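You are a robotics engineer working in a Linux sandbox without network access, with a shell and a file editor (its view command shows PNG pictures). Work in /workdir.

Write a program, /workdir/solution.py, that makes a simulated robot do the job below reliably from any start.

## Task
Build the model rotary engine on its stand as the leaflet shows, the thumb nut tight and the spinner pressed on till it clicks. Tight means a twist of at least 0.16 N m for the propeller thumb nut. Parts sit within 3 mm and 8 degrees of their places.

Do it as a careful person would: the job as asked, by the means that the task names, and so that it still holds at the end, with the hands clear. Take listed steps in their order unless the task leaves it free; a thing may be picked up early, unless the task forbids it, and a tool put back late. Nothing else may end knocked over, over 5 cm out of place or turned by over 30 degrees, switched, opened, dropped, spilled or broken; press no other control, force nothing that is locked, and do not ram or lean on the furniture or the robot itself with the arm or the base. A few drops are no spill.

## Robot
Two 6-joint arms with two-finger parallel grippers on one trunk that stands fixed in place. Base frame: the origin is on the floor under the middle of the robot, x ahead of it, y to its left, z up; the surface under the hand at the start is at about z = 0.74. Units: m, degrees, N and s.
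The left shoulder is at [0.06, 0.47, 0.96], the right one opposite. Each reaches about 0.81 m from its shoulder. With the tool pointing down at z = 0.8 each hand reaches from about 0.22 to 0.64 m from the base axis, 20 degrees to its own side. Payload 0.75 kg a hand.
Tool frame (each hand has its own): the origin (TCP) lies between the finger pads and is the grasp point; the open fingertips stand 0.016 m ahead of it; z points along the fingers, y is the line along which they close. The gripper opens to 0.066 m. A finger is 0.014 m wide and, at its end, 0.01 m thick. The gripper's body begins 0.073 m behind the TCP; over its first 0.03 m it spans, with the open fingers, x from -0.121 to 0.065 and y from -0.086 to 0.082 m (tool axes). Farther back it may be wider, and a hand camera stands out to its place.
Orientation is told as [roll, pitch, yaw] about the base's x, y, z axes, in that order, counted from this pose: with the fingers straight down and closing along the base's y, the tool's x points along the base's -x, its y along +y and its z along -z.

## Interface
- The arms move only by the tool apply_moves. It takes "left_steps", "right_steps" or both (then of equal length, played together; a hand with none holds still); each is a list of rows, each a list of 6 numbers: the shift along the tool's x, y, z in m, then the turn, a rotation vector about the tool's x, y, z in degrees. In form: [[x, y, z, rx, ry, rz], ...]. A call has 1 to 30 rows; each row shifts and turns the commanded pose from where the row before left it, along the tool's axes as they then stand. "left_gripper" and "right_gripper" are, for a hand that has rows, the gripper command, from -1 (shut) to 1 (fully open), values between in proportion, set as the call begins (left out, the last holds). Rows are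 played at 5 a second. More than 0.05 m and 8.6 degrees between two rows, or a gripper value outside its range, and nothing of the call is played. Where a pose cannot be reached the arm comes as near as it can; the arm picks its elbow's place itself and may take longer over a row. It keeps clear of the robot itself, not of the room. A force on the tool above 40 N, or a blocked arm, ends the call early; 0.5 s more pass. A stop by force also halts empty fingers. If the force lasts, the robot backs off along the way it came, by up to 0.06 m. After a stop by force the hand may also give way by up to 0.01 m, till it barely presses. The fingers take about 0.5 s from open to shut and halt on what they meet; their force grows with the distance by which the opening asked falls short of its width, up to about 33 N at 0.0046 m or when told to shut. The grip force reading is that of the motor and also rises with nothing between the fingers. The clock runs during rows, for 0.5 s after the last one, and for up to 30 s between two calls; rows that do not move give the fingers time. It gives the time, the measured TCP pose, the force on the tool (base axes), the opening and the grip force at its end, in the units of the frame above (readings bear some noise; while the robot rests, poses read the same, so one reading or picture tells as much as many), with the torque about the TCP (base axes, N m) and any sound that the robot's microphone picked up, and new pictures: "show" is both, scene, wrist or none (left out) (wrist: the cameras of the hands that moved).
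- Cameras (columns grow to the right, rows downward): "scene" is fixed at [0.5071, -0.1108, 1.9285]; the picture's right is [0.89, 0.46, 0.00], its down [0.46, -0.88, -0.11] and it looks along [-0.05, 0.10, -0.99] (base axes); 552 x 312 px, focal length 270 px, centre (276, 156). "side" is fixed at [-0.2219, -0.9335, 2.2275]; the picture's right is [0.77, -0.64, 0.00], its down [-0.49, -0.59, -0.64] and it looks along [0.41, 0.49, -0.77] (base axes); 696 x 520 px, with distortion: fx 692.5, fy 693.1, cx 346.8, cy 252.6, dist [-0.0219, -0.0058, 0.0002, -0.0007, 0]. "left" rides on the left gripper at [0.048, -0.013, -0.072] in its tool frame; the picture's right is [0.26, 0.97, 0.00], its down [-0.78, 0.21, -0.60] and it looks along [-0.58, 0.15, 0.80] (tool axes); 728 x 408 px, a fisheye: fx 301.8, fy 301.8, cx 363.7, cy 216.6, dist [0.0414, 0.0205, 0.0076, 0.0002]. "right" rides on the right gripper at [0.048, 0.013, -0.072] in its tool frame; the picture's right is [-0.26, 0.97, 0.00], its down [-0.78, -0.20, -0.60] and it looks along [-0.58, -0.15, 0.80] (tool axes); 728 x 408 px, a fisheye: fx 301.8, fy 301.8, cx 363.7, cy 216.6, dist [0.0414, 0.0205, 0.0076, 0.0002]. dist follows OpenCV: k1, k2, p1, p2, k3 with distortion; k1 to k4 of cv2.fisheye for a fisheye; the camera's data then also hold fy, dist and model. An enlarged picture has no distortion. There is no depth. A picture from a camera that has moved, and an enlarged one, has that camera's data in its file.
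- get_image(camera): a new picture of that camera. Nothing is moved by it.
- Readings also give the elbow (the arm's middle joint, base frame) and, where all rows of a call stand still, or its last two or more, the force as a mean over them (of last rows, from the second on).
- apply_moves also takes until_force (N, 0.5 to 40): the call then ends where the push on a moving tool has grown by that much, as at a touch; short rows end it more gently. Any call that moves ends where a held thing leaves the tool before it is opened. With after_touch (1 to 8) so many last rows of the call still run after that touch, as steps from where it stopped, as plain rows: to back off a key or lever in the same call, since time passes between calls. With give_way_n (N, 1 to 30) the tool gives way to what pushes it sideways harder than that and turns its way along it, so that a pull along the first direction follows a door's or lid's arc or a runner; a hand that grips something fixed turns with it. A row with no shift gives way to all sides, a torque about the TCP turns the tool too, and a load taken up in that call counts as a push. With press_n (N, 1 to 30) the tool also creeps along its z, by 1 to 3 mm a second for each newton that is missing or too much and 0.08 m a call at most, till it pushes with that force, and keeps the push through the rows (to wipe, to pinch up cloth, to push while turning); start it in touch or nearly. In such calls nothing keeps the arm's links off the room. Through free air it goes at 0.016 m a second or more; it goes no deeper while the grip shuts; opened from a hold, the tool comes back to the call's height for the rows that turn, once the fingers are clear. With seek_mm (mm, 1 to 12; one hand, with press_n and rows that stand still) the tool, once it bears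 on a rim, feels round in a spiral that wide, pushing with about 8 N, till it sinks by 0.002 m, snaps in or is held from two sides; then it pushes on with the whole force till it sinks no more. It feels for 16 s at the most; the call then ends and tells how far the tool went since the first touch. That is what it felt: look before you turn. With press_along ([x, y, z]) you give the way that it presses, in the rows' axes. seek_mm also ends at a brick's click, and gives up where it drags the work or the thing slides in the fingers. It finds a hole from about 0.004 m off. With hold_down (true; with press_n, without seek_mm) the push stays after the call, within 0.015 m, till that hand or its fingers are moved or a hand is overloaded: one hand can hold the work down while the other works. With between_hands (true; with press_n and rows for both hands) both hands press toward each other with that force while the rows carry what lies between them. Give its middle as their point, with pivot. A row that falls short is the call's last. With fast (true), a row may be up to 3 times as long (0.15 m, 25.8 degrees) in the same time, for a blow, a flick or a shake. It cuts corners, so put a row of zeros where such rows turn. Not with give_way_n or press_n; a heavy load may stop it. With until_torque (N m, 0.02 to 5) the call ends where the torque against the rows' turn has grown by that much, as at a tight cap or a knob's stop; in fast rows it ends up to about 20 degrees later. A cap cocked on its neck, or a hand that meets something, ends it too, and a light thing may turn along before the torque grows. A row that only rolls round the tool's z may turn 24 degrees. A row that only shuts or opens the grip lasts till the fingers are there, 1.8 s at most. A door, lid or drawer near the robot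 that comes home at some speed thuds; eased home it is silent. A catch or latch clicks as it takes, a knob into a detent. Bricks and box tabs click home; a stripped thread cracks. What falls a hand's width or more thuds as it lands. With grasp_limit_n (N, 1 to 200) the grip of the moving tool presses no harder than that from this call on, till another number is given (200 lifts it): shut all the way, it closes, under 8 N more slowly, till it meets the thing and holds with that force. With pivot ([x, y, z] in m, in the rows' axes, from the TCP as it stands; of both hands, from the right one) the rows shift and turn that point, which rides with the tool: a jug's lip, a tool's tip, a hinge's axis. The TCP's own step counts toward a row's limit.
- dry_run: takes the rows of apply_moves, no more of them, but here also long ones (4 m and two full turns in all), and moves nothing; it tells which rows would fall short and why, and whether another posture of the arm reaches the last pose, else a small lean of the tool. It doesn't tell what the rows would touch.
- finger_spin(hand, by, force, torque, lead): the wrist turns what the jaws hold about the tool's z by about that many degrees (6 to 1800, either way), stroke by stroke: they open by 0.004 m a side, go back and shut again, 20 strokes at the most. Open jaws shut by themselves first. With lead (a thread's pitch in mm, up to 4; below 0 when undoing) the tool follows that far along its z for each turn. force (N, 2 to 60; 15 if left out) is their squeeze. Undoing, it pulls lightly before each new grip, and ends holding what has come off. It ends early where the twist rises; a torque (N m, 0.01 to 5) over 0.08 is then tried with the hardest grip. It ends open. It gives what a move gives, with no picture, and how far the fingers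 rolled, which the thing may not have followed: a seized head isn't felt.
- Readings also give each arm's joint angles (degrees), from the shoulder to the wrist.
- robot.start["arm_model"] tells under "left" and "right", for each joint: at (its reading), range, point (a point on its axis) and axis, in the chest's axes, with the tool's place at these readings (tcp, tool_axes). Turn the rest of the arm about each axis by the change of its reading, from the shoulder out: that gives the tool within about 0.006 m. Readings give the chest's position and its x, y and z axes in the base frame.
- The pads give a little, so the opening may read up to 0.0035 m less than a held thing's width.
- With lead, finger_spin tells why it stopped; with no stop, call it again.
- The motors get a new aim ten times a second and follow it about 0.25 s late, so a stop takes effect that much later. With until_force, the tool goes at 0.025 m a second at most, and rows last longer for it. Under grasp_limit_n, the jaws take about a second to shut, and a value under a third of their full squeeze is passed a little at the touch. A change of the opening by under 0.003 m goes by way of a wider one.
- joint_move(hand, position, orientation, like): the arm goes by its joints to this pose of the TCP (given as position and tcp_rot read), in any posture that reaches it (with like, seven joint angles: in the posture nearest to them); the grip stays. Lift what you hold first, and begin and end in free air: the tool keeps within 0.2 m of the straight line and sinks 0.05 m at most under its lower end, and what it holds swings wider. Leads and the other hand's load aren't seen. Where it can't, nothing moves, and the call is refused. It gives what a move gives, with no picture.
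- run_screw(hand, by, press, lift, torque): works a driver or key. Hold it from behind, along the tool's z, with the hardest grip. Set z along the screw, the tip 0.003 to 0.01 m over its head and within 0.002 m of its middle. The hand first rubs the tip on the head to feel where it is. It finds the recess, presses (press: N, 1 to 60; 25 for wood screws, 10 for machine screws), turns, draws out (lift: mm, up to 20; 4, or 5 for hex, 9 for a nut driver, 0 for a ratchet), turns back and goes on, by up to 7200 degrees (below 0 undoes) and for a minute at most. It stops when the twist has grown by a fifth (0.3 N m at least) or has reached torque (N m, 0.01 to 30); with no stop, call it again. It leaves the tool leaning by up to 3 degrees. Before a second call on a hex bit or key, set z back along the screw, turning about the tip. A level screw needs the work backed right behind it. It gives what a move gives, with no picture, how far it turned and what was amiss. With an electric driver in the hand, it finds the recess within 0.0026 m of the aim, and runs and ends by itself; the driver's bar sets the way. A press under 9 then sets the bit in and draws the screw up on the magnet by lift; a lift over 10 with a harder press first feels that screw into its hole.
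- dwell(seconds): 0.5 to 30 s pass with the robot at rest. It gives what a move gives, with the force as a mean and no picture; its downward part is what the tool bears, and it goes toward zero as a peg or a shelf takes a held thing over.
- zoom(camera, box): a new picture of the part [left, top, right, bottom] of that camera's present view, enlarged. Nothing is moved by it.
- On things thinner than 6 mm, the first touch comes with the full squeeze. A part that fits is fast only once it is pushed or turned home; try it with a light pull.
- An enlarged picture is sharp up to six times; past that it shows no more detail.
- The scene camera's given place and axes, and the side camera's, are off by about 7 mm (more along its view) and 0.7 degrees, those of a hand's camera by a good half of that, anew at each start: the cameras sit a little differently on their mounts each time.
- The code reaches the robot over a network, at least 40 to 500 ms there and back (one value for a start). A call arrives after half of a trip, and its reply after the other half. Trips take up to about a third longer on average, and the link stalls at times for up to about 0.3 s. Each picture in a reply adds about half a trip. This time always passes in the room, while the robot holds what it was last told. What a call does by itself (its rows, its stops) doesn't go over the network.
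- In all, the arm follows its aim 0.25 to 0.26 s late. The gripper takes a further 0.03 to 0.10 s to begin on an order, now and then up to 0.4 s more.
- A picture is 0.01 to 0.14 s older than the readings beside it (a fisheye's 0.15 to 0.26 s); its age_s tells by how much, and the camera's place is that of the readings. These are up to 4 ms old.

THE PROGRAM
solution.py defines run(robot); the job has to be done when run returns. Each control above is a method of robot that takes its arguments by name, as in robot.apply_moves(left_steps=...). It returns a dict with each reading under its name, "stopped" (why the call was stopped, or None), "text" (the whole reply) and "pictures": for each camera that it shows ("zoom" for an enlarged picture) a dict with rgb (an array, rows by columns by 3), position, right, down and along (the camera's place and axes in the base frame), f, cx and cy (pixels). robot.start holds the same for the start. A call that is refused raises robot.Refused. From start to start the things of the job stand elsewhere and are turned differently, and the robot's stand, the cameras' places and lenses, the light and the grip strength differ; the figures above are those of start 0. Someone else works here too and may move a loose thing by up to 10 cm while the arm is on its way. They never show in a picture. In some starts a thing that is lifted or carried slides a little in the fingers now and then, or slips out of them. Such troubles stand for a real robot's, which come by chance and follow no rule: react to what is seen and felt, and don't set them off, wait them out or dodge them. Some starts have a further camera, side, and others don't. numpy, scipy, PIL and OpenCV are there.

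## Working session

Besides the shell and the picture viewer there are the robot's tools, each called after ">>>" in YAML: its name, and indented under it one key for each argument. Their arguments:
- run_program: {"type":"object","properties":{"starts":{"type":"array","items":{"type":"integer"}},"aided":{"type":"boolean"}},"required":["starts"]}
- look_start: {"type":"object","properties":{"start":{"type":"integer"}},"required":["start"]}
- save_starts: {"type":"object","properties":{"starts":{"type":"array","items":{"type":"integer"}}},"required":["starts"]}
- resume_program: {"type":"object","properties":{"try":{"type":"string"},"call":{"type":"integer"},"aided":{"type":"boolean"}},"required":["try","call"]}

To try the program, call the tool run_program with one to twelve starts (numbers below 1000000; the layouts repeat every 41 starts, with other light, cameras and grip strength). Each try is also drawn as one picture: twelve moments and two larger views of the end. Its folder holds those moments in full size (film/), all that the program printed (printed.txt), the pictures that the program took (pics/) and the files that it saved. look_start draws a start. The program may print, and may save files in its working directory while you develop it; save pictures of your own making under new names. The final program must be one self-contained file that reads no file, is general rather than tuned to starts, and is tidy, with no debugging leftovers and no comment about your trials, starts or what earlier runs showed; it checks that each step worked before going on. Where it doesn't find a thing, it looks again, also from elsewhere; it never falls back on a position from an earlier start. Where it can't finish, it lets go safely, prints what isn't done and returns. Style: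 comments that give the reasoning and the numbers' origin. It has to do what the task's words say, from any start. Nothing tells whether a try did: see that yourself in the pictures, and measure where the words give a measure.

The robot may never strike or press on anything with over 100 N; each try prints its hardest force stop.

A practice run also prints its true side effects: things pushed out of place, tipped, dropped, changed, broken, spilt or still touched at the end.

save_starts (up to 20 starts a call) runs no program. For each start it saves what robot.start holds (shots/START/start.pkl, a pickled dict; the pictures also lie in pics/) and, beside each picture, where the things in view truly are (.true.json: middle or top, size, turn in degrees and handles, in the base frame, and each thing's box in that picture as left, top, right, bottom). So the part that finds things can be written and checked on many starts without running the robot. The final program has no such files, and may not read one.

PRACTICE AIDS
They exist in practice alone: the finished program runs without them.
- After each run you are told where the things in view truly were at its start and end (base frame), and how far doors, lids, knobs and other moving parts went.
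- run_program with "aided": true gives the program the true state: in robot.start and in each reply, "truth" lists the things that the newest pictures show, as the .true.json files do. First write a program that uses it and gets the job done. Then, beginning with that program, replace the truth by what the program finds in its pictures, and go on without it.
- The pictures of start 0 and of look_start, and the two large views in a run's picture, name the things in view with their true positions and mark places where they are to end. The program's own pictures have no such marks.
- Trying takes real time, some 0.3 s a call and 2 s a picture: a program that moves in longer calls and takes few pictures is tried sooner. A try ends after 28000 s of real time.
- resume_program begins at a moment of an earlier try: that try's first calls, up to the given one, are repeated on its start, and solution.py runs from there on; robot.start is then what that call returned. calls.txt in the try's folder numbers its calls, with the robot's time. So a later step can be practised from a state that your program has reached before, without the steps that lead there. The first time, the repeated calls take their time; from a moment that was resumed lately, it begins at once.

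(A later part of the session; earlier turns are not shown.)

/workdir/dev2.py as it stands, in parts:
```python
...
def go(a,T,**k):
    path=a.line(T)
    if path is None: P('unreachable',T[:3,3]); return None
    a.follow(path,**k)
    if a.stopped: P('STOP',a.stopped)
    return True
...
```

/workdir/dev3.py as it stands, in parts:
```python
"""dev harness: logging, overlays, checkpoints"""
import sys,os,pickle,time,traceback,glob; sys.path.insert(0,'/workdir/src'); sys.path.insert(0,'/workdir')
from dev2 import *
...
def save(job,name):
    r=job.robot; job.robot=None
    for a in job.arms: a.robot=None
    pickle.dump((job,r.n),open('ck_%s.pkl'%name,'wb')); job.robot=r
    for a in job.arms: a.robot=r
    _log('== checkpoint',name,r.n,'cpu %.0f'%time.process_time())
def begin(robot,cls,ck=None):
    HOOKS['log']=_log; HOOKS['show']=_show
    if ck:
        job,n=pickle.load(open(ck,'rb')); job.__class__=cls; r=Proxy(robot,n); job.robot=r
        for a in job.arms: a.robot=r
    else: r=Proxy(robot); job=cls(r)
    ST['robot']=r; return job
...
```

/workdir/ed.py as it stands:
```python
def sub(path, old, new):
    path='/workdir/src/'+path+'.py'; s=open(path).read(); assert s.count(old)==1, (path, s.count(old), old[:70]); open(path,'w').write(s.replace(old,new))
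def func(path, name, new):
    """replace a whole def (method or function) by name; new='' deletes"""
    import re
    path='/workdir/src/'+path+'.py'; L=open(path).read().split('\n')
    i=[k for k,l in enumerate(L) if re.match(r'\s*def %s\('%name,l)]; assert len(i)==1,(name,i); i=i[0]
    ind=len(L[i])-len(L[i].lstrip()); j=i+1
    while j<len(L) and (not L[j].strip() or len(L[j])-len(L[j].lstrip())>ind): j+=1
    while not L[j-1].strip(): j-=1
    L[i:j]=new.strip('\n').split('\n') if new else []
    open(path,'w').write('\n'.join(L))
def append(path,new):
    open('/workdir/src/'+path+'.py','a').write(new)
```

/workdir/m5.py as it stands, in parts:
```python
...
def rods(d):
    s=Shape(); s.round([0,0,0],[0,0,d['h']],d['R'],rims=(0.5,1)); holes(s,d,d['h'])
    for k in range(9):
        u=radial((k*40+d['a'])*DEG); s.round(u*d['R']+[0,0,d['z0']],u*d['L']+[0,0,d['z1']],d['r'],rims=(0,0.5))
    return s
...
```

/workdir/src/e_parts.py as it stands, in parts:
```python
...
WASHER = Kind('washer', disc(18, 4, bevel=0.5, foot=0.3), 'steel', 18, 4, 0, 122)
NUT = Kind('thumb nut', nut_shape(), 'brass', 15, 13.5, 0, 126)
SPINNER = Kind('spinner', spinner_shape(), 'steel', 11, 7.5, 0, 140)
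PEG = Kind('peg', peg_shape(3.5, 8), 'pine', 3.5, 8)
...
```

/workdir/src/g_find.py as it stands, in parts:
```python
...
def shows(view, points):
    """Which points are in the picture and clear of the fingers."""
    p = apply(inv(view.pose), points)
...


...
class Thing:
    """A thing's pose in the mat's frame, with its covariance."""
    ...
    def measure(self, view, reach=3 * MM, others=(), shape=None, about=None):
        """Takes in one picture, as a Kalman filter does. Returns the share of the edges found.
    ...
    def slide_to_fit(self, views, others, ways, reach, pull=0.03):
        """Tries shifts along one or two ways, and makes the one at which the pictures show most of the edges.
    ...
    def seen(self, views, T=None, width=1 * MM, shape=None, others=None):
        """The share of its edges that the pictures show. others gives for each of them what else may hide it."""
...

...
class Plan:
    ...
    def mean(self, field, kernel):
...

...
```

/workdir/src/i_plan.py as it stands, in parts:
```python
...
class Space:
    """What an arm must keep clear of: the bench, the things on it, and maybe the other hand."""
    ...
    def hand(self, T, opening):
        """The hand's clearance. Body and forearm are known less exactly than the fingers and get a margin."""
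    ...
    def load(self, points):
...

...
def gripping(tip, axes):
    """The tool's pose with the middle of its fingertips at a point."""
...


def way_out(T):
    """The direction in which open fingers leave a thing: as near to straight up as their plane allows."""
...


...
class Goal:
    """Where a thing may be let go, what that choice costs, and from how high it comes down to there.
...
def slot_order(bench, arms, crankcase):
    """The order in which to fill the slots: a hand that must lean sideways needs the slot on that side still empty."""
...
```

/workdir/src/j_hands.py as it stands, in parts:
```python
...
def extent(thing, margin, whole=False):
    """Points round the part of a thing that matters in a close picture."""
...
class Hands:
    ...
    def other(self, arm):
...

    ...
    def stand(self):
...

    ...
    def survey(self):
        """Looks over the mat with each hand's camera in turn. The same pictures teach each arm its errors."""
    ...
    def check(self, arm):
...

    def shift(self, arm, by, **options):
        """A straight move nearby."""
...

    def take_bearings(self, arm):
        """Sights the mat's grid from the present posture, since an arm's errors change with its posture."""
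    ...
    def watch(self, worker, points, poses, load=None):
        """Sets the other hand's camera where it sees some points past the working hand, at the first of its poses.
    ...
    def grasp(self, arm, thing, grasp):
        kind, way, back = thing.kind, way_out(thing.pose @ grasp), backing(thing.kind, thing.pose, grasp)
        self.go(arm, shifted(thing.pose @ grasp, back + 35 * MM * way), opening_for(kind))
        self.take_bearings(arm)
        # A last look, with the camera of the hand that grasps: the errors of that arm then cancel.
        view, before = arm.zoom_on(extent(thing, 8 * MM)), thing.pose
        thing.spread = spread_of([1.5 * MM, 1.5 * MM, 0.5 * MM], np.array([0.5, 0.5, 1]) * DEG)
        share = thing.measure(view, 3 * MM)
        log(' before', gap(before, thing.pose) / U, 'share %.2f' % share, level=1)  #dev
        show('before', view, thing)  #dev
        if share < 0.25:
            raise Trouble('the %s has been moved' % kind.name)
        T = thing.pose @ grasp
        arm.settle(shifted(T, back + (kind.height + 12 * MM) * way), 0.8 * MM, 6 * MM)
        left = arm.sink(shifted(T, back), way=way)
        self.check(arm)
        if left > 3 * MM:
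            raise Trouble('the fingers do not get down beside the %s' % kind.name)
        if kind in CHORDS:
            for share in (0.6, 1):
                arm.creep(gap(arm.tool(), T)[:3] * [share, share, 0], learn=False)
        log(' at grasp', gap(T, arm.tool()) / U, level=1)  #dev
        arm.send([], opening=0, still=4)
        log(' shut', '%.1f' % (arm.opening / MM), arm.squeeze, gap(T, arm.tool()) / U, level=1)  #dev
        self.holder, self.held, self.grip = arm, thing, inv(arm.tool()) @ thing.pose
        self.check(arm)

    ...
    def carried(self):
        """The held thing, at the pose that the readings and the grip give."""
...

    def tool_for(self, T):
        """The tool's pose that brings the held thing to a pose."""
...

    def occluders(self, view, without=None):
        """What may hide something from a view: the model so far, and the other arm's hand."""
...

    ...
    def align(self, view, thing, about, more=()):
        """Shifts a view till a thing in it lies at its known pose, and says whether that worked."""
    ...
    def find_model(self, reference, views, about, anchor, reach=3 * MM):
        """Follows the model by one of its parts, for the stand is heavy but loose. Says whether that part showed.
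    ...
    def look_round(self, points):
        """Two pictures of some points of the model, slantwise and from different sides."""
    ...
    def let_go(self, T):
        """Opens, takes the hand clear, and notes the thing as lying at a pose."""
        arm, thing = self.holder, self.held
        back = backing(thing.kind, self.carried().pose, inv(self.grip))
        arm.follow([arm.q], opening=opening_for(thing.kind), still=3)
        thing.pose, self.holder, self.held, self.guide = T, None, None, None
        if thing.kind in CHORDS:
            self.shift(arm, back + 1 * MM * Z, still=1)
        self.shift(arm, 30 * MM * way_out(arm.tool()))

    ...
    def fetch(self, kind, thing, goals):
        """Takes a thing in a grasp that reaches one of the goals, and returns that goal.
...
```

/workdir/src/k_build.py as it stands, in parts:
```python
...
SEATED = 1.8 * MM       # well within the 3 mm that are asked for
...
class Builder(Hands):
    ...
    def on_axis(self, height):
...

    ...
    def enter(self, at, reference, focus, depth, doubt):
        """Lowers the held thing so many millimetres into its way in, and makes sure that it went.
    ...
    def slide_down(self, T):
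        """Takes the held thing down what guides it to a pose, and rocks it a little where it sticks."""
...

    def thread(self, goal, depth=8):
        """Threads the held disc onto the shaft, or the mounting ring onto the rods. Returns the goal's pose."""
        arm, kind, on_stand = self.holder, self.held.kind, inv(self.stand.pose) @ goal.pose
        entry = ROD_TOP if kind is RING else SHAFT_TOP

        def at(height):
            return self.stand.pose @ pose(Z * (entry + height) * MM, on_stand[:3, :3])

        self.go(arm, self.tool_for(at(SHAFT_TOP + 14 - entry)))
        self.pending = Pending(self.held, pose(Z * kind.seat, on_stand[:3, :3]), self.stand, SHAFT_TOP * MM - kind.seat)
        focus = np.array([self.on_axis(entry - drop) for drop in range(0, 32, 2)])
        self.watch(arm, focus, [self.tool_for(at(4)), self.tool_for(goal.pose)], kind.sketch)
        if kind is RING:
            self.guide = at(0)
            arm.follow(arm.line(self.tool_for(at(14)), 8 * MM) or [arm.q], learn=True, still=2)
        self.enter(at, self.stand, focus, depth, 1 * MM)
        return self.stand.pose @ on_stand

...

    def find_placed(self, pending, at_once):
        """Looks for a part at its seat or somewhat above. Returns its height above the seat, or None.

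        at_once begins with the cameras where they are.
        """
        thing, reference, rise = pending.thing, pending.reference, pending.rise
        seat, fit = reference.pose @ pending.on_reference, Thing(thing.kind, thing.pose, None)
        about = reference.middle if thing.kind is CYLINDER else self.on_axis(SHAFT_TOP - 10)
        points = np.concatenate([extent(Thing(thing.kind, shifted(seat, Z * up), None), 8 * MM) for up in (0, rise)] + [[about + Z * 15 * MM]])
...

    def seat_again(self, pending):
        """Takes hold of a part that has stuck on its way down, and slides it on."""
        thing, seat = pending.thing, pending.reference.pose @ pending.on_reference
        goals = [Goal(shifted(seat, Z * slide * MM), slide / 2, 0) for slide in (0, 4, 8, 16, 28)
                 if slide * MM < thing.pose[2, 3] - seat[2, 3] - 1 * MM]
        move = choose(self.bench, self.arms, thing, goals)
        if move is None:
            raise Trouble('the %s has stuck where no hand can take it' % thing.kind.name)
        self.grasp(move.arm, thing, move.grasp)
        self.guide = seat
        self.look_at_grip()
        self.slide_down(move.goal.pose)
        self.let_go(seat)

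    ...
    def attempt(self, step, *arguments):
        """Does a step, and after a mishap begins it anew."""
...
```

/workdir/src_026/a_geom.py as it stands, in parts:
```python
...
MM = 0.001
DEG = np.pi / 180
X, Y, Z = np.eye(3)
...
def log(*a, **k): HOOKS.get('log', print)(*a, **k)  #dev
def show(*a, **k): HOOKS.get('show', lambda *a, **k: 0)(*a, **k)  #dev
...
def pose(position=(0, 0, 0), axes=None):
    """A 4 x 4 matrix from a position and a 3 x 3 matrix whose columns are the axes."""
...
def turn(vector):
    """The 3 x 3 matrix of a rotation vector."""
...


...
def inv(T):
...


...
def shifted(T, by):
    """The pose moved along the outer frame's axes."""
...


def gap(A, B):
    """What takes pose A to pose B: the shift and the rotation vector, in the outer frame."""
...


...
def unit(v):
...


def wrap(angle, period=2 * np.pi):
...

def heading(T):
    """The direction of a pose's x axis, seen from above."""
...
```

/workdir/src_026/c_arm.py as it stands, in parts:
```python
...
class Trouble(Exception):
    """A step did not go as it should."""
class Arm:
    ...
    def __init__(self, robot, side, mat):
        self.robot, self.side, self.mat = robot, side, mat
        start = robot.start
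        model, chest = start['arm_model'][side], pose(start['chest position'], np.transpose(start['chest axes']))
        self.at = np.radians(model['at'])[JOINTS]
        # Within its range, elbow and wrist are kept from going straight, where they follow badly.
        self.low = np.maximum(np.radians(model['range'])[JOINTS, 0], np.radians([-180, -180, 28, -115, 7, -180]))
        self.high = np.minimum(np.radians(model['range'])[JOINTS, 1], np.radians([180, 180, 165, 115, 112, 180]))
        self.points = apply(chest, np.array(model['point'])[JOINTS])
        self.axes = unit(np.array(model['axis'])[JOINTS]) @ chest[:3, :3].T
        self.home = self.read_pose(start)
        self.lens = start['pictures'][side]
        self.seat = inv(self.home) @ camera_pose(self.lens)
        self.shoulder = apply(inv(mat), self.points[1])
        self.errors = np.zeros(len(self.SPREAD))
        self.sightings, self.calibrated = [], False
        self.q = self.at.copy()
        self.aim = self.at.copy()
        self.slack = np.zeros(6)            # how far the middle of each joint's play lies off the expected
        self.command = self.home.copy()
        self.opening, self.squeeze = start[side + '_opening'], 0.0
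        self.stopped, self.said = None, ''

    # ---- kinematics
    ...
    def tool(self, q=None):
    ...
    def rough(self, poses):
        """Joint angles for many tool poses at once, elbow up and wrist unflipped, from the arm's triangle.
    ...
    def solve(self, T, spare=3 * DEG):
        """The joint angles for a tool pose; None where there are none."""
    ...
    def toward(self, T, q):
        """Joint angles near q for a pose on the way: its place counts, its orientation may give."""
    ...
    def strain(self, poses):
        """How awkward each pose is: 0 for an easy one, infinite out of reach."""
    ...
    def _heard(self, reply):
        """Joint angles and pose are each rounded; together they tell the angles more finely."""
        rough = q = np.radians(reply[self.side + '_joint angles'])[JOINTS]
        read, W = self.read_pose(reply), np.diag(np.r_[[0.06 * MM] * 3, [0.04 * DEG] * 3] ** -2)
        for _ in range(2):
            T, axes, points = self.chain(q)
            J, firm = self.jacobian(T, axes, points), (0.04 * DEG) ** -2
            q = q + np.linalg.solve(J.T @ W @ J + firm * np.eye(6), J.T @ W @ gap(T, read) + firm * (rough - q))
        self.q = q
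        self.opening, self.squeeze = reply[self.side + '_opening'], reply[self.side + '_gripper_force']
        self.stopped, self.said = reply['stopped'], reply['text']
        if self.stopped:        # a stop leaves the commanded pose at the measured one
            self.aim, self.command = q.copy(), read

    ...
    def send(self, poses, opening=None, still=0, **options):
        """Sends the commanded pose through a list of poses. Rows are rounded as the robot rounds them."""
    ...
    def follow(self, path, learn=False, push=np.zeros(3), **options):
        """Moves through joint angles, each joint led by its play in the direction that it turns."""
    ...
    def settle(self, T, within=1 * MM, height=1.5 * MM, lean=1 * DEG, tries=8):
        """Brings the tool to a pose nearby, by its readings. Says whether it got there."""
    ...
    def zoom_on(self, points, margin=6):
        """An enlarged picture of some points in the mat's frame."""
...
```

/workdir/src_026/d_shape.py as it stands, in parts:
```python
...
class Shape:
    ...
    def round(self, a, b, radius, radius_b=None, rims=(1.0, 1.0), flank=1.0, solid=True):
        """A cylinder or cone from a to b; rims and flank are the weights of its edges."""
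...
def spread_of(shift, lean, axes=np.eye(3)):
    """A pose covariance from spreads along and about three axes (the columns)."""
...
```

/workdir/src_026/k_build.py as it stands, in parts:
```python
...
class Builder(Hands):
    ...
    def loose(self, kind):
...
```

```bash
cd /workdir; cp -r src src_027; cat > /tmp/e1.py <<'EOF'
import sys; sys.path.insert(0,'/workdir')
from ed import *
sub('e_parts',"13.5, 0, 126)","13.5, 0, 127)")
sub('e_parts',"7.5, 0, 140)","7.5, 0, 140.5)")
sub('c_arm',"""        self.stopped, self.said = None, ''
""","""        self.stopped, self.twist, self.clicks = None, 0.0, 0
""")
sub('c_arm',"""        self.stopped, self.said = reply['stopped'], reply['text']
""","""        self.stopped, self.twist = reply['stopped'], reply[self.side + '_torque'][2]
        self.clicks += 'click' in reply['text'].lower()
""")
sub('j_hands',"""        self.holder, self.held, self.grip = arm, thing, inv(arm.tool()) @ thing.pose
""","""        self.holder, self.held, self.grip, thing.placed = arm, thing, inv(arm.tool()) @ thing.pose, False
""")
sub('j_hands',"""        thing.pose, self.holder, self.held, self.guide = T, None, None, None
""","""        thing.pose, thing.placed = T, self.guide is not None
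        self.holder = self.held = self.guide = None
""")
sub('k_build',"""    def thread(self, goal, depth=8):
        \"\"\"Threads the held disc onto the shaft, or the mounting ring onto the rods. Returns the goal's pose.\"\"\"
""","""    def thread(self, goal, depth=8, reference=None):
        \"\"\"Threads the held disc onto the shaft, or the mounting ring onto the rods. Returns the goal's pose.

        reference is the part that shows where the shaft is, if that is not the stand itself.
        \"\"\"
""")
sub('k_build',"self.enter(at, self.stand, focus, depth, 1 * MM)","self.enter(at, reference or self.stand, focus, depth, 1 * MM)")
func('k_build','find_placed','''
    def find_placed(self, at_once):
        """Looks for the pending part at its seat or somewhat above, and notes it there if it shows.

        at_once begins with the cameras where they are.
        """
        thing, reference, rise = self.pending.thing, self.pending.reference, self.pending.rise
        seat, fit = self.seat(), Thing(thing.kind, thing.pose, None)
        about = reference.middle if thing.kind is CYLINDER else self.on_axis(SHAFT_TOP - 10)
        points = np.concatenate([extent(Thing(thing.kind, shifted(seat, Z * up), None), 8 * MM) for up in (0, rise)] + [[about + Z * 15 * MM]])
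        for near in (True, False)[not at_once:]:
            views = [arm.zoom_on(points) for arm in self.arms] if near else self.look_round(points)
            for view in views:
                self.align(view, reference, about, [(thing.kind.sketch, seat)])
            others, fits = [self.occluders(view, thing) for view in views], []
            for up in np.arange(0, rise + 3 * MM, 6 * MM) if views else ():
                fit = Thing(thing.kind, shifted(seat, Z * up), None)
                fit.slide_to_fit(views, others, Z[None], 3 * MM)
                fits.append((fit.seen(views, width=0.7 * MM, others=others) + 0.05 * (up == 0), up, fit))
            if fits:
                fit = max(fits)[2]
                for reach in (2 * MM, 1 * MM):
                    fit.spread = spread_of(0.7 * MM, np.array([1.5, 1.5, 2]) * DEG)
                    shares = [fit.measure(view, reach, hiding) for view, hiding in zip(views, others)]
                log(' placed', gap(seat, fit.pose) / U, np.array(shares))  #dev
                for view in views: show('placed', view, fit)  #dev
                height = fit.pose[2, 3] - seat[2, 3]
                # It takes better evidence to grasp a part again than to leave it be.
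                if max(shares) > 0.42 and (height < SEATED or not near or min(shares) > 0.42):
                    thing.pose, thing.placed = fit.pose if height > SEATED else seat, True
                    return

    def seat(self):
        return self.pending.reference.pose @ self.pending.on_reference
''')
sub('k_build',"""    def seat_again(self, pending):""","""    def seat_again(self):""")
sub('k_build',"thing, seat = pending.thing, pending.reference.pose @ pending.on_reference\n        goals","thing, seat = self.pending.thing, self.seat()\n        goals")
func('k_build','fit','''
    def deliver(self, bring, *arguments):
        """Brings a part to the model, unless an earlier try or a slip has left it there. Returns the part."""
        if self.pending:
            self.find_placed(False)
        if not (self.pending and self.pending.thing.placed):
            self.pending = None
            bring(*arguments)
            self.find_placed(True)      # it can't have left its guide, even if it doesn't show
        return self.pending.thing

    def fit(self, bring, *arguments):
        """Brings a part to the model and sees to it that it is seated."""
        thing = self.deliver(bring, *arguments)
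        for tries in itertools.count():
            if thing.pose[2, 3] - self.seat()[2, 3] < SEATED:
                break
            if tries == 2:
                raise Trouble('the %s does not go down to its seat' % thing.kind.name)
            self.seat_again()
            self.find_placed(False)
        self.pending = None
''')
EOF
python3 /tmp/e1.py
cat > src/l_top.py <<'EOF'
from k_build import *

# ---------------------------------------------------------------- the thumb nut and the spinner

THREAD_TOP, PITCH = 135 * MM, 1.25 * MM     # where the nut meets the thread, and how far a turn takes it
NUT_OPENING = 44 * MM
TIGHT = 0.24            # N m: half as much again as is asked, yet within what the weakest grip can hold
LIGHT_GRIP = 12         # N: slips at about 0.15 N m, so that a quick stroke can't overtighten

Swing = collections.namedtuple('Swing', 'arm grasp yaws')


class Finisher(Builder):
    """The shaft is beyond the reach of an upright hand, so a slanting hand swings round the nut, stroke by stroke."""

    def centred(self, height, yaw=0.0):
        return pose(self.stand.pose[:3, 3] * [1, 1, 0] + Z * height, turn(Z * yaw))

    def best_swing(self):
        """The hand, the grasp and the falling yaws that give the longest strokes, high or low on the thread."""
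        options, yaws = [], np.arange(220, -221, -5) * DEG
        for arm, pitch, flip in itertools.product(self.arms, np.arange(0, 51, 5) * DEG, (0, np.pi)):
            grasp = gripping(np.array([9 * np.sin(pitch), 0, 4 + 5 * np.sin(pitch)]) * MM, turn(-Y * pitch) @ HAND_DOWN @ turn(Z * flip))
            poses = np.array([[self.centred(height, yaw) @ grasp for yaw in yaws] for height in (NUT.seat, SHAFT_TOP * MM)])
            good = np.all(arm.strain(poses) < 3, 0)
            good[1:] &= np.abs(np.diff(arm.rough(poses), axis=1)).max((0, 2)) < 12 * DEG
            space = Space(self.bench, arm, self.bench.all(NUT))
            good[good] = [space.hand(T, NUT_OPENING) > 1.5 * MM for T in poses[0][good]]
            run = max((list(run) for ok, run in itertools.groupby(range(len(yaws)), good.__getitem__) if ok), key=len, default=[])
            spare = max(len(run) - 29, 0) // 2
            options.append(Swing(arm, grasp, yaws[run[spare:len(run) - spare]]))
        best = max(options, key=lambda swing: len(swing.yaws))
        if len(best.yaws) < 6:
            raise Trouble('no hand can turn the thumb nut')
        return best

    def height_of(self, thing, arm, low, high):
        """How high a part sits on the shaft, by one hand's camera; None if it doesn't show."""
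        view = arm.zoom_on(np.concatenate([extent(Thing(thing.kind, self.centred(height), None), 10 * MM) for height in (low, high)]))
        hiding = self.occluders(view, thing)
        fit = Thing(thing.kind, self.centred((low + high) / 2), None)
        across = unit(np.cross(Z, view.pose[:3, 3] - fit.middle))
        fit.slide_to_fit([view], [hiding], np.array([Z, across]), max((high - low) / 2, 4 * MM))
        fit.spread = spread_of(0.5 * MM, 0.5 * DEG)
        share = fit.measure(view, 1 * MM, hiding)
        log('  height', thing.kind.name, (fit.pose[:3, 3] - self.stand.pose[:3, 3]) / MM, '%.2f' % share, level=1); show('h', view, fit)  #dev
        return fit.pose[2, 3] if share > 0.45 else None

    def bring_nut(self):
        goals = [Goal(self.centred(THREAD_TOP, yaw), 0, 30 * MM) for yaw in np.arange(0, 360, 10) * DEG]
        T = self.thread(self.fetch(NUT, next(iter(self.bench.loose(NUT)), None), goals), 6)
        self.slide_down(T)
        self.let_go(T)

    def stroke(self, nut, swing, yaws, grip, torque):
        """Takes hold of the nut and turns it through some yaws, or till the twist has grown by a torque.

        Returns the angle turned, and the twist last read or None if it stopped the turn.
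        """
        arm = swing.arm

        def path(angles, lift=0.0):
            return [arm.toward(T, arm.rough(T)) for T in (self.centred(nut.pose[2, 3] + lift, yaw) @ swing.grasp for yaw in angles)]

        def yaw_now():
            return yaws[0] + wrap(heading(arm.tool() @ inv(swing.grasp)) - np.mean(swing.yaws)) + np.mean(swing.yaws) - yaws[0]

        arm.follow(path(np.linspace(yaw_now(), yaws[0], int(abs(yaws[0] - yaw_now()) / (8 * DEG)) + 2)[1:], 4 * MM), still=1)
        arm.settle(self.centred(nut.pose[2, 3], yaws[0]) @ swing.grasp, 1.2 * MM, 1.5 * MM, 2 * DEG)
        self.check(arm)
        before = gap(self.centred(nut.pose[2, 3], yaws[0]), arm.tool() @ inv(swing.grasp)) / U  #dev
        arm.send([], opening=0, still=4, grasp_limit_n=grip)
        width = arm.opening
        if width > 2 * NUT.radius - 4.5 * MM:
            arm.follow(path(yaws[1:]), push=-Z * (0.5 + self.bench.setbacks), until_torque=torque)
        turned, twist = yaws[0] - yaw_now(), None if 'torque' in (arm.stopped or '') else arm.twist
        log(' stroke %.0f' % (turned / DEG), twist, 'op %.1f %.1f' % (width / MM, arm.opening / MM), before[:3], gap(self.centred(nut.pose[2, 3], yaw_now()), arm.tool() @ inv(swing.grasp))[:3] / MM, 'h %.2f' % (nut.pose[2, 3] / MM))  #dev
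        held = arm.opening > 2 * NUT.radius - 5 * MM and not (arm.stopped and twist is not None)
        arm.follow([arm.q], opening=NUT_OPENING, still=2, grasp_limit_n=200)
        if not held:
            raise Trouble('the fingers lose the thumb nut')
        return turned, twist

    def follow_nut(self, nut, arm):
        """Measures the nut's height with the watching camera, and its place with the working hand's."""
        height = self.height_of(nut, self.other(arm), nut.pose[2, 3] - 5 * MM, nut.pose[2, 3] + 3 * MM)
        nut.pose = self.centred(height or nut.pose[2, 3])
        self.find_model(nut, [arm.zoom_on(extent(nut, 12 * MM))], nut.middle, nut.pose, 5 * MM)
        return height

    def fit_nut(self):
        nut = self.deliver(self.bring_nut)
        swing = self.best_swing()
        arm, yaws = swing.arm, swing.yaws
        log('swing', arm.side, swing.grasp[:3, 2], yaws[[0, -1]] / DEG)  #dev
        poses = [self.centred(nut.pose[2, 3], yaw) @ swing.grasp for yaw in np.linspace(yaws[0], yaws[-1], 7)]
        self.go(arm, shifted(poses[0], 30 * MM * way_out(poses[0])), NUT_OPENING)
        self.watch(arm, extent(nut, 1 * MM), poses[::-1])
        self.take_bearings(arm)
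        self.follow_nut(nut, arm)
        # Quick, light strokes till the nut is within a turn of its seat.
        free, turned, start = [], 0, nut.pose[2, 3]
        while nut.pose[2, 3] > NUT.seat + PITCH:
            angle, twist = self.stroke(nut, swing, np.linspace(yaws[0], yaws[-1], int((yaws[0] - yaws[-1]) / (7 * DEG)) + 2), LIGHT_GRIP, 0.1)
            nut.pose, turned = shifted(nut.pose, -Z * PITCH * angle / (2 * np.pi)), turned + max(angle, 30 * DEG)
            free += [twist] * (twist is not None)
            self.follow_nut(nut, arm)
            if start - nut.pose[2, 3] < PITCH * (turned / (4 * np.pi) - 1):
                raise Trouble('the thumb nut does not run down the thread')
        # Slow, firm strokes till two in a row are stopped by the twist; the second must hardly turn.
        firm, stops = yaws[max(len(yaws) // 2 - 5, 0)] - np.arange(0, min(51 * DEG, yaws[0] - yaws[-1]), 2 * DEG), 0
        for _ in range(24):
            angle, twist = self.stroke(nut, swing, firm, 200, TIGHT)
            # The joints' friction shows in the reading of a free turn as well.
            stops = stops + 1 if twist is None or twist > np.median(free or [0.11]) + TIGHT - 0.04 else 0
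            self.follow_nut(nut, arm)
            if stops > 1 and (twist is not None or angle < 25 * DEG) and nut.pose[2, 3] < NUT.seat + SEATED:
                break
        else:
            raise Trouble('the thumb nut does not get tight')
        self.probe(nut, swing, firm)  #dev
        self.shift(arm, 35 * MM * way_out(arm.tool()))
        self.pending = None

    def probe(self, *_): pass  #dev
EOF
cat > solution.py <<'EOF'
import sys; sys.path.insert(0,'/workdir')
from dev3 import *
START=int(os.getcwd().split('start')[-1])
class Dev(Finisher):
    def probe(job,nut,swing,firm):
        if START%2 or getattr(job,'probed',0): return
        job.probed=1; arm=swing.arm; h=nut.pose[2,3]; y0=firm[-1]
        def at(y): return arm.solve(job.centred(h,y)@swing.grasp,0)
        arm.follow([at(y0-6*DEG),at(y0-6*DEG),at(y0)],still=1); arm.settle(job.centred(h,y0)@swing.grasp,1.2*MM,1.5*MM,2*DEG)
        arm.send([],opening=0,still=4); out=[]
        for k in range(1,26):
            arm.follow([at(y0+1.5*k*DEG)],still=2); out.append(arm.twist)
        log('LOOSEN',np.array(out),'op',arm.opening); arm.follow([arm.q],opening=NUT_OPENING,still=2)
        for i in range(3): job.stroke(nut,swing,firm,200,TIGHT)
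def spinner(job):
    nut=job.bench.all(NUT)[0]
    goal=job.fetch(SPINNER,next(iter(job.bench.loose(SPINNER)),None),[Goal(job.centred(0.141,y*DEG),0,24*MM) for y in range(0,360,10)])
    T=job.thread(goal,4,nut)
    arm=job.holder; w=job.other(arm); s=job.held
    for f in (1,2,3,5,7,10,13,16,20,25):
        z=job.carried().pose[2,3]; T[2,3]=z
        arm.follow([arm.solve(job.tool_for(T),0)],push=-f*Z,still=2); log('press',f,gap(job.centred(0,heading(T)),job.carried().pose)/U,job.robot.last[arm.side+'_wrist_force'],'op',arm.opening)
        if arm.clicks: log([l for l in job.robot.last['text'].split('\n') if 'click' in l],list(job.robot.last)); break
        if job.carried().pose[2,3]<nut.pose[2,3]+0.008 or arm.stopped: break
        if f in (3,10): job.height_of(s,w,0.132,0.156)
    job.height_of(s,w,0.132,0.156); arm.follow([arm.q],still=2); job.let_go(T); job.height_of(s,w,0.132,0.156)
@guarded
def run(robot):
    job=begin(robot,Dev); job.survey(); save(job,'survey')
    if START>=100:
        for k in (RING,INTAKE,CRANKCASE): job.attempt(job.fit,job.bring_disc,k); save(job,k.name.split()[0])
        for s in slot_order(job.bench,job.arms,job.bench.all(CRANKCASE)[0]) if START>=200 else ():
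            log('SLOT',s); job.attempt(job.fit,job.bring_cylinder,s)
        save(job,'cylinders')
        for k in (COVER,PUSH_RODS,BOSS,PROPELLER,WASHER): job.attempt(job.fit,job.bring_disc,k); save(job,k.name.split()[-1])
    job.attempt(job.fit_nut); save(job,'tight')
    job.attempt(spinner,job)
EOF
sed -i "s/'cpu %.0f'%time.process_time())/'cpu %.0f'%time.process_time(),'rss',__import__('resource').getrusage(0).ru_maxrss\/\/1024)/" dev3.py
python3 - <<'EOF'
import sys; sys.path.insert(0,'/workdir')
from dev3 import *
import pickle
job,n=pickle.load(open('/workdir/runs/027_start124/ck_nut.pkl','rb')); job.__class__=Finisher
for xy in ((0.505,0.025),(0.555,0.025),(0.505,0.125),(0.455,-0.025),(0.555,-0.075)):
    d=np.r_[xy,0]-job.stand.pose[:3,3]*[1,1,0]
    for t in job.bench.things:
        if t.placed: t.pose=shifted(t.pose,d)
    t0=time.time(); s=job.best_swing(); print(xy,s.arm.side,s.grasp[:3,2].round(2),s.yaws[[0,-1]]/DEG,time.time()-t0)
EOF
python3 - <<'EOF'
import json,glob,numpy as np
for s in range(40):
    f=glob.glob('/workdir/shots/%d/pics/*scene*.true.json'%s)
    print(s,end=' ')
EOF
```

```text
(0.505, 0.025) left [ 0.57  0.   -0.82] [  15. -110.] 2.804060220718384
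(0.555, 0.025) left [ 0.64  0.   -0.77] [  5. -90.] 2.171015739440918
(0.505, 0.125) left [ 0.  0. -1.] [  35. -110.] 5.297441005706787
(0.455, -0.025) right [ 0.57  0.   -0.82] [120. -25.] 4.733102798461914
(0.555, -0.075) right [ 0.57  0.   -0.82] [ 90. -15.] 2.352363348007202
0 1 2 3 4 5 6 7 8 9 10 11 12 13 14 15 16 17 18 19 20 21 22 23 24 25 26 27 28 29 30 31 32 33 34 35 36 37 38 39 
```

>>> run_program:
  starts: [42,44,50,47,57]
  aided: true

```text
start 42: the program ran to its end; ended at 83 s after 42 calls; force stops 0; side effects: none; picture: runs/028_start42/film.png
truly, at the start (base frame, m): mounting ring middle [0.605, 0.138, 0.755], turned 4.0 degrees; intake pipe ring middle [0.576, 0.407, 0.757], turned -101.0 degrees; crankcase middle [0.545, -0.197, 0.759], turned 2.0 degrees; finned cylinder middle [0.437, 0.344, 0.763], turned -3.0 degrees; finned cylinder middle [0.318, 0.232, 0.763], turned -133.0 degrees; finned cylinder middle [0.511, 0.145, 0.763], turned 38.0 degrees; finned cylinder middle [0.366, 0.459, 0.763], turned 98.0 degrees; finned cylinder middle [0.419, 0.131, 0.763], turned 60.0 degrees; finned cylinder middle [0.378, 0.302, 0.763], turned 88.0 degrees; finned cylinder middle [0.404, 0.381, 0.763], turned -4.0 degrees; finned cylinder middle [0.497, 0.277, 0.763], turned 180.0 degrees; finned cylinder middle [0.613, 0.041, 0.763], turned -105.0 degrees; crankcase cover middle [0.446, -0.133, 0.754], turned -32.0 degrees; push rod ring middle [0.647, -0.332, 0.756], turned -95.0 degrees; propeller boss middle [0.482, -0.309, 0.754], turned 44.0 degrees; wooden propeller middle [0.342, 0.025, 0.765], turned -90.0 degrees
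truly, at the end (base frame, m): mounting ring middle [0.605, 0.138, 0.755], turned 4.0 degrees; intake pipe ring middle [0.576, 0.407, 0.757], turned -101.0 degrees; crankcase middle [0.545, -0.197, 0.759], turned 2.0 degrees; finned cylinder middle [0.437, 0.344, 0.763], turned -3.0 degrees; finned cylinder middle [0.318, 0.232, 0.763], turned -133.0 degrees; finned cylinder middle [0.511, 0.145, 0.763], turned 38.0 degrees; finned cylinder middle [0.366, 0.459, 0.763], turned 98.0 degrees; finned cylinder middle [0.419, 0.131, 0.763], turned 60.0 degrees; finned cylinder middle [0.378, 0.302, 0.763], turned 88.0 degrees; finned cylinder middle [0.404, 0.381, 0.763], turned -4.0 degrees; finned cylinder middle [0.497, 0.277, 0.763], turned 180.0 degrees; finned cylinder middle [0.613, 0.041, 0.763], turned -105.0 degrees; crankcase cover middle [0.446, -0.133, 0.754], turned -32.0 degrees; push rod ring middle [0.647, -0.332, 0.756], turned -95.0 degrees; propeller boss middle [0.482, -0.309, 0.754], turned 44.0 degrees; wooden propeller middle [0.342, 0.025, 0.765], turned -90.0 degrees
               ~~~~^^^^^^^^^^^^^^
  File "/workdir/dev3.py", line 29, in save
    pickle.dump((job,r.n),open('ck_%s.pkl'%name,'wb')); job.robot=r
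    ~~~~~~~~~~~^^^^^^^^^^^^^^^^^^^^^^^^^^^^^^^^^^^^^^^
_pickle.PicklingError: Can't pickle <class '<run_path>.Dev'>: import of module '<run_path>' failed

start 44: the program ran to its end; ended at 72 s after 42 calls; force stops 0; side effects: none; picture: runs/028_start44/film.png
truly, at the start (base frame, m): mounting ring middle [0.601, 0.149, 0.755], turned -103.0 degrees; intake pipe ring middle [0.645, 0.398, 0.757], turned -29.0 degrees; crankcase middle [0.585, -0.149, 0.759], turned -90.0 degrees; finned cylinder middle [0.321, 0.431, 0.763], turned 84.0 degrees; finned cylinder middle [0.319, 0.371, 0.763], turned 20.0 degrees; finned cylinder middle [0.5, 0.21, 0.763], turned 109.0 degrees; finned cylinder middle [0.492, 0.493, 0.749], turned -156.0 degrees; finned cylinder middle [0.374, 0.437, 0.763], turned 71.0 degrees; finned cylinder middle [0.523, 0.14, 0.763], turned -108.0 degrees; finned cylinder middle [0.435, 0.414, 0.763], turned -90.0 degrees; finned cylinder middle [0.45, 0.144, 0.763], turned -5.0 degrees; finned cylinder middle [0.364, 0.26, 0.763], turned -19.0 degrees; crankcase cover middle [0.415, -0.125, 0.754], turned 114.0 degrees; push rod ring middle [0.649, -0.344, 0.756], turned -44.0 degrees; propeller boss middle [0.415, -0.386, 0.754], turned 163.0 degrees; wooden propeller middle [0.298, 0.036, 0.756], turned -90.0 degrees
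truly, at the end (base frame, m): mounting ring middle [0.601, 0.149, 0.755], turned -103.0 degrees; intake pipe ring middle [0.645, 0.398, 0.757], turned -29.0 degrees; crankcase middle [0.585, -0.149, 0.759], turned -90.0 degrees; finned cylinder middle [0.321, 0.431, 0.763], turned 84.0 degrees; finned cylinder middle [0.319, 0.371, 0.763], turned 20.0 degrees; finned cylinder middle [0.5, 0.21, 0.763], turned 109.0 degrees; finned cylinder middle [0.492, 0.493, 0.749], turned -156.0 degrees; finned cylinder middle [0.374, 0.437, 0.763], turned 71.0 degrees; finned cylinder middle [0.523, 0.14, 0.763], turned -108.0 degrees; finned cylinder middle [0.435, 0.414, 0.763], turned -90.0 degrees; finned cylinder middle [0.45, 0.144, 0.763], turned -5.0 degrees; finned cylinder middle [0.364, 0.26, 0.763], turned -19.0 degrees; crankcase cover middle [0.415, -0.125, 0.754], turned 114.0 degrees; push rod ring middle [0.649, -0.344, 0.756], turned -44.0 degrees; propeller boss middle [0.415, -0.386, 0.754], turned 163.0 degrees; wooden propeller middle [0.298, 0.036, 0.756], turned -90.0 degrees
               ~~~~^^^^^^^^^^^^^^
  File "/workdir/dev3.py", line 29, in save
    pickle.dump((job,r.n),open('ck_%s.pkl'%name,'wb')); job.robot=r
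    ~~~~~~~~~~~^^^^^^^^^^^^^^^^^^^^^^^^^^^^^^^^^^^^^^^
_pickle.PicklingError: Can't pickle <class '<run_path>.Dev'>: import of module '<run_path>' failed

start 50: the program ran to its end; ended at 75 s after 42 calls; force stops 0; side effects: none; picture: runs/028_start50/film.png
truly, at the start (base frame, m): mounting ring middle [0.567, 0.161, 0.755], turned 2.0 degrees; intake pipe ring middle [0.558, 0.348, 0.757], turned -90.0 degrees; crankcase middle [0.431, -0.15, 0.759], turned 167.0 degrees; finned cylinder middle [0.364, 0.474, 0.754], turned -11.0 degrees; finned cylinder middle [0.337, 0.241, 0.763], turned -179.0 degrees; finned cylinder middle [0.303, 0.404, 0.763], turned -50.0 degrees; finned cylinder middle [0.449, 0.483, 0.754], turned 179.0 degrees; finned cylinder middle [0.323, 0.321, 0.763], turned -148.0 degrees; finned cylinder middle [0.524, 0.483, 0.754], turned -85.0 degrees; finned cylinder middle [0.426, 0.35, 0.763], turned -56.0 degrees; finned cylinder middle [0.491, 0.196, 0.763], turned -122.0 degrees; finned cylinder middle [0.421, 0.426, 0.763], turned 85.0 degrees; crankcase cover middle [0.55, -0.243, 0.754], turned -18.0 degrees; push rod ring middle [0.542, -0.392, 0.756], turned 2.0 degrees; propeller boss middle [0.385, -0.385, 0.754], turned -105.0 degrees; wooden propeller middle [0.342, 0.025, 0.765], turned -90.0 degrees
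truly, at the end (base frame, m): mounting ring middle [0.567, 0.161, 0.755], turned 2.0 degrees; intake pipe ring middle [0.558, 0.348, 0.757], turned -90.0 degrees; crankcase middle [0.431, -0.15, 0.759], turned 167.0 degrees; finned cylinder middle [0.364, 0.474, 0.754], turned -11.0 degrees; finned cylinder middle [0.337, 0.241, 0.763], turned -179.0 degrees; finned cylinder middle [0.303, 0.404, 0.763], turned -50.0 degrees; finned cylinder middle [0.449, 0.483, 0.754], turned 179.0 degrees; finned cylinder middle [0.323, 0.321, 0.763], turned -148.0 degrees; finned cylinder middle [0.524, 0.483, 0.754], turned -85.0 degrees; finned cylinder middle [0.426, 0.35, 0.763], turned -56.0 degrees; finned cylinder middle [0.491, 0.196, 0.763], turned -122.0 degrees; finned cylinder middle [0.421, 0.426, 0.763], turned 85.0 degrees; crankcase cover middle [0.55, -0.243, 0.754], turned -18.0 degrees; push rod ring middle [0.542, -0.392, 0.756], turned 2.0 degrees; propeller boss middle [0.385, -0.385, 0.754], turned -105.0 degrees; wooden propeller middle [0.342, 0.025, 0.765], turned -90.0 degrees
               ~~~~^^^^^^^^^^^^^^
  File "/workdir/dev3.py", line 29, in save
    pickle.dump((job,r.n),open('ck_%s.pkl'%name,'wb')); job.robot=r
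    ~~~~~~~~~~~^^^^^^^^^^^^^^^^^^^^^^^^^^^^^^^^^^^^^^^
_pickle.PicklingError: Can't pickle <class '<run_path>.Dev'>: import of module '<run_path>' failed

start 47: the program ran to its end; ended at 72 s after 43 calls; force stops 0; side effects: none; picture: runs/028_start47/film.png
truly, at the start (base frame, m): mounting ring middle [0.59, 0.25, 0.755], turned -90.0 degrees; intake pipe ring middle [0.558, 0.398, 0.757], turned -90.0 degrees; crankcase middle [0.585, -0.099, 0.759], turned -90.0 degrees; finned cylinder middle [0.433, 0.347, 0.763], turned 78.0 degrees; finned cylinder middle [0.429, 0.279, 0.763], turned -87.0 degrees; finned cylinder middle [0.343, 0.43, 0.763], turned -168.0 degrees; finned cylinder middle [0.359, 0.532, 0.758], turned -114.0 degrees; finned cylinder middle [0.307, 0.349, 0.763], turned -66.0 degrees; finned cylinder middle [0.613, 0.153, 0.763], turned -133.0 degrees; finned cylinder middle [0.513, 0.522, 0.759], turned -110.0 degrees; finned cylinder middle [0.473, 0.19, 0.763], turned -66.0 degrees; finned cylinder middle [0.49, 0.278, 0.763], turned -126.0 degrees; crankcase cover middle [0.453, -0.153, 0.754], turned 3.0 degrees; push rod ring middle [0.587, -0.28, 0.756], turned 86.0 degrees; propeller boss middle [0.347, -0.35, 0.754], turned 107.0 degrees; wooden propeller middle [0.309, 0.067, 0.756], turned -94.0 degrees
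truly, at the end (base frame, m): mounting ring middle [0.59, 0.25, 0.755], turned -90.0 degrees; intake pipe ring middle [0.558, 0.398, 0.757], turned -90.0 degrees; crankcase middle [0.585, -0.099, 0.759], turned -90.0 degrees; finned cylinder middle [0.433, 0.347, 0.763], turned 78.0 degrees; finned cylinder middle [0.429, 0.279, 0.763], turned -87.0 degrees; finned cylinder middle [0.343, 0.43, 0.763], turned -168.0 degrees; finned cylinder middle [0.359, 0.532, 0.758], turned -114.0 degrees; finned cylinder middle [0.307, 0.349, 0.763], turned -66.0 degrees; finned cylinder middle [0.613, 0.153, 0.763], turned -133.0 degrees; finned cylinder middle [0.513, 0.522, 0.759], turned -110.0 degrees; finned cylinder middle [0.473, 0.19, 0.763], turned -66.0 degrees; finned cylinder middle [0.49, 0.278, 0.763], turned -126.0 degrees; crankcase cover middle [0.453, -0.153, 0.754], turned 3.0 degrees; push rod ring middle [0.587, -0.28, 0.756], turned 86.0 degrees; propeller boss middle [0.347, -0.35, 0.754], turned 107.0 degrees; wooden propeller middle [0.309, 0.067, 0.756], turned -94.0 degrees
               ~~~~^^^^^^^^^^^^^^
  File "/workdir/dev3.py", line 29, in save
    pickle.dump((job,r.n),open('ck_%s.pkl'%name,'wb')); job.robot=r
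    ~~~~~~~~~~~^^^^^^^^^^^^^^^^^^^^^^^^^^^^^^^^^^^^^^^
_pickle.PicklingError: Can't pickle <class '<run_path>.Dev'>: import of module '<run_path>' failed

start 57: the program ran to its end; ended at 74 s after 42 calls; force stops 0; side effects: none; picture: runs/028_start57/film.png
truly, at the start (base frame, m): mounting ring middle [0.506, 0.321, 0.755], turned 32.0 degrees; intake pipe ring middle [0.63, 0.503, 0.757], turned -98.0 degrees; crankcase middle [0.585, -0.049, 0.759], turned -90.0 degrees; finned cylinder middle [0.495, 0.567, 0.76], turned -109.0 degrees; finned cylinder middle [0.409, 0.479, 0.763], turned 3.0 degrees; finned cylinder middle [0.475, 0.245, 0.763], turned 35.0 degrees; finned cylinder middle [0.3, 0.497, 0.763], turned -73.0 degrees; finned cylinder middle [0.596, 0.251, 0.763], turned -132.0 degrees; finned cylinder middle [0.409, 0.351, 0.763], turned 36.0 degrees; finned cylinder middle [0.431, 0.545, 0.763], turned -27.0 degrees; finned cylinder middle [0.39, 0.416, 0.763], turned 53.0 degrees; finned cylinder middle [0.612, 0.099, 0.763], turned 174.0 degrees; crankcase cover middle [0.371, 0.175, 0.754], turned 41.0 degrees; push rod ring middle [0.599, -0.212, 0.756], turned -92.0 degrees; propeller boss middle [0.341, -0.206, 0.754], turned 22.0 degrees; wooden propeller middle [0.4, -0.168, 0.756], turned -95.0 degrees
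truly, at the end (base frame, m): mounting ring middle [0.506, 0.321, 0.755], turned 32.0 degrees; intake pipe ring middle [0.63, 0.503, 0.757], turned -98.0 degrees; crankcase middle [0.585, -0.049, 0.759], turned -90.0 degrees; finned cylinder middle [0.495, 0.567, 0.76], turned -109.0 degrees; finned cylinder middle [0.409, 0.479, 0.763], turned 3.0 degrees; finned cylinder middle [0.475, 0.245, 0.763], turned 35.0 degrees; finned cylinder middle [0.3, 0.497, 0.763], turned -73.0 degrees; finned cylinder middle [0.596, 0.251, 0.763], turned -132.0 degrees; finned cylinder middle [0.409, 0.351, 0.763], turned 36.0 degrees; finned cylinder middle [0.431, 0.545, 0.763], turned -27.0 degrees; finned cylinder middle [0.39, 0.416, 0.763], turned 53.0 degrees; finned cylinder middle [0.612, 0.099, 0.763], turned 174.0 degrees; crankcase cover middle [0.371, 0.175, 0.754], turned 41.0 degrees; push rod ring middle [0.599, -0.212, 0.756], turned -92.0 degrees; propeller boss middle [0.341, -0.206, 0.754], turned 22.0 degrees; wooden propeller middle [0.4, -0.168, 0.756], turned -95.0 degrees
               ~~~~^^^^^^^^^^^^^^
  File "/workdir/dev3.py", line 29, in save
    pickle.dump((job,r.n),open('ck_%s.pkl'%name,'wb')); job.robot=r
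    ~~~~~~~~~~~^^^^^^^^^^^^^^^^^^^^^^^^^^^^^^^^^^^^^^^
_pickle.PicklingError: Can't pickle <class '<run_path>.Dev'>: import of module '<run_path>' failed
```

```bash
cd /workdir; python3 - <<'EOF'
s=open('solution.py').read()
s=s.replace("class Dev(Finisher):\n","if 1:\n").replace("def spinner(job):","Finisher.probe=probe\ndef spinner(job):").replace("begin(robot,Dev)","begin(robot,Finisher)")
open('solution.py','w').write(s)
EOF
python3 -c "import ast;ast.parse(open('/workdir/solution.py').read())"; which pyflakes; python3 -m pyflakes --version
```

```text
which: no pyflakes in (/usr/local/sbin:/usr/local/bin:/usr/sbin:/usr/bin:/sbin:/bin)
python3.13: No module named pyflakes
```

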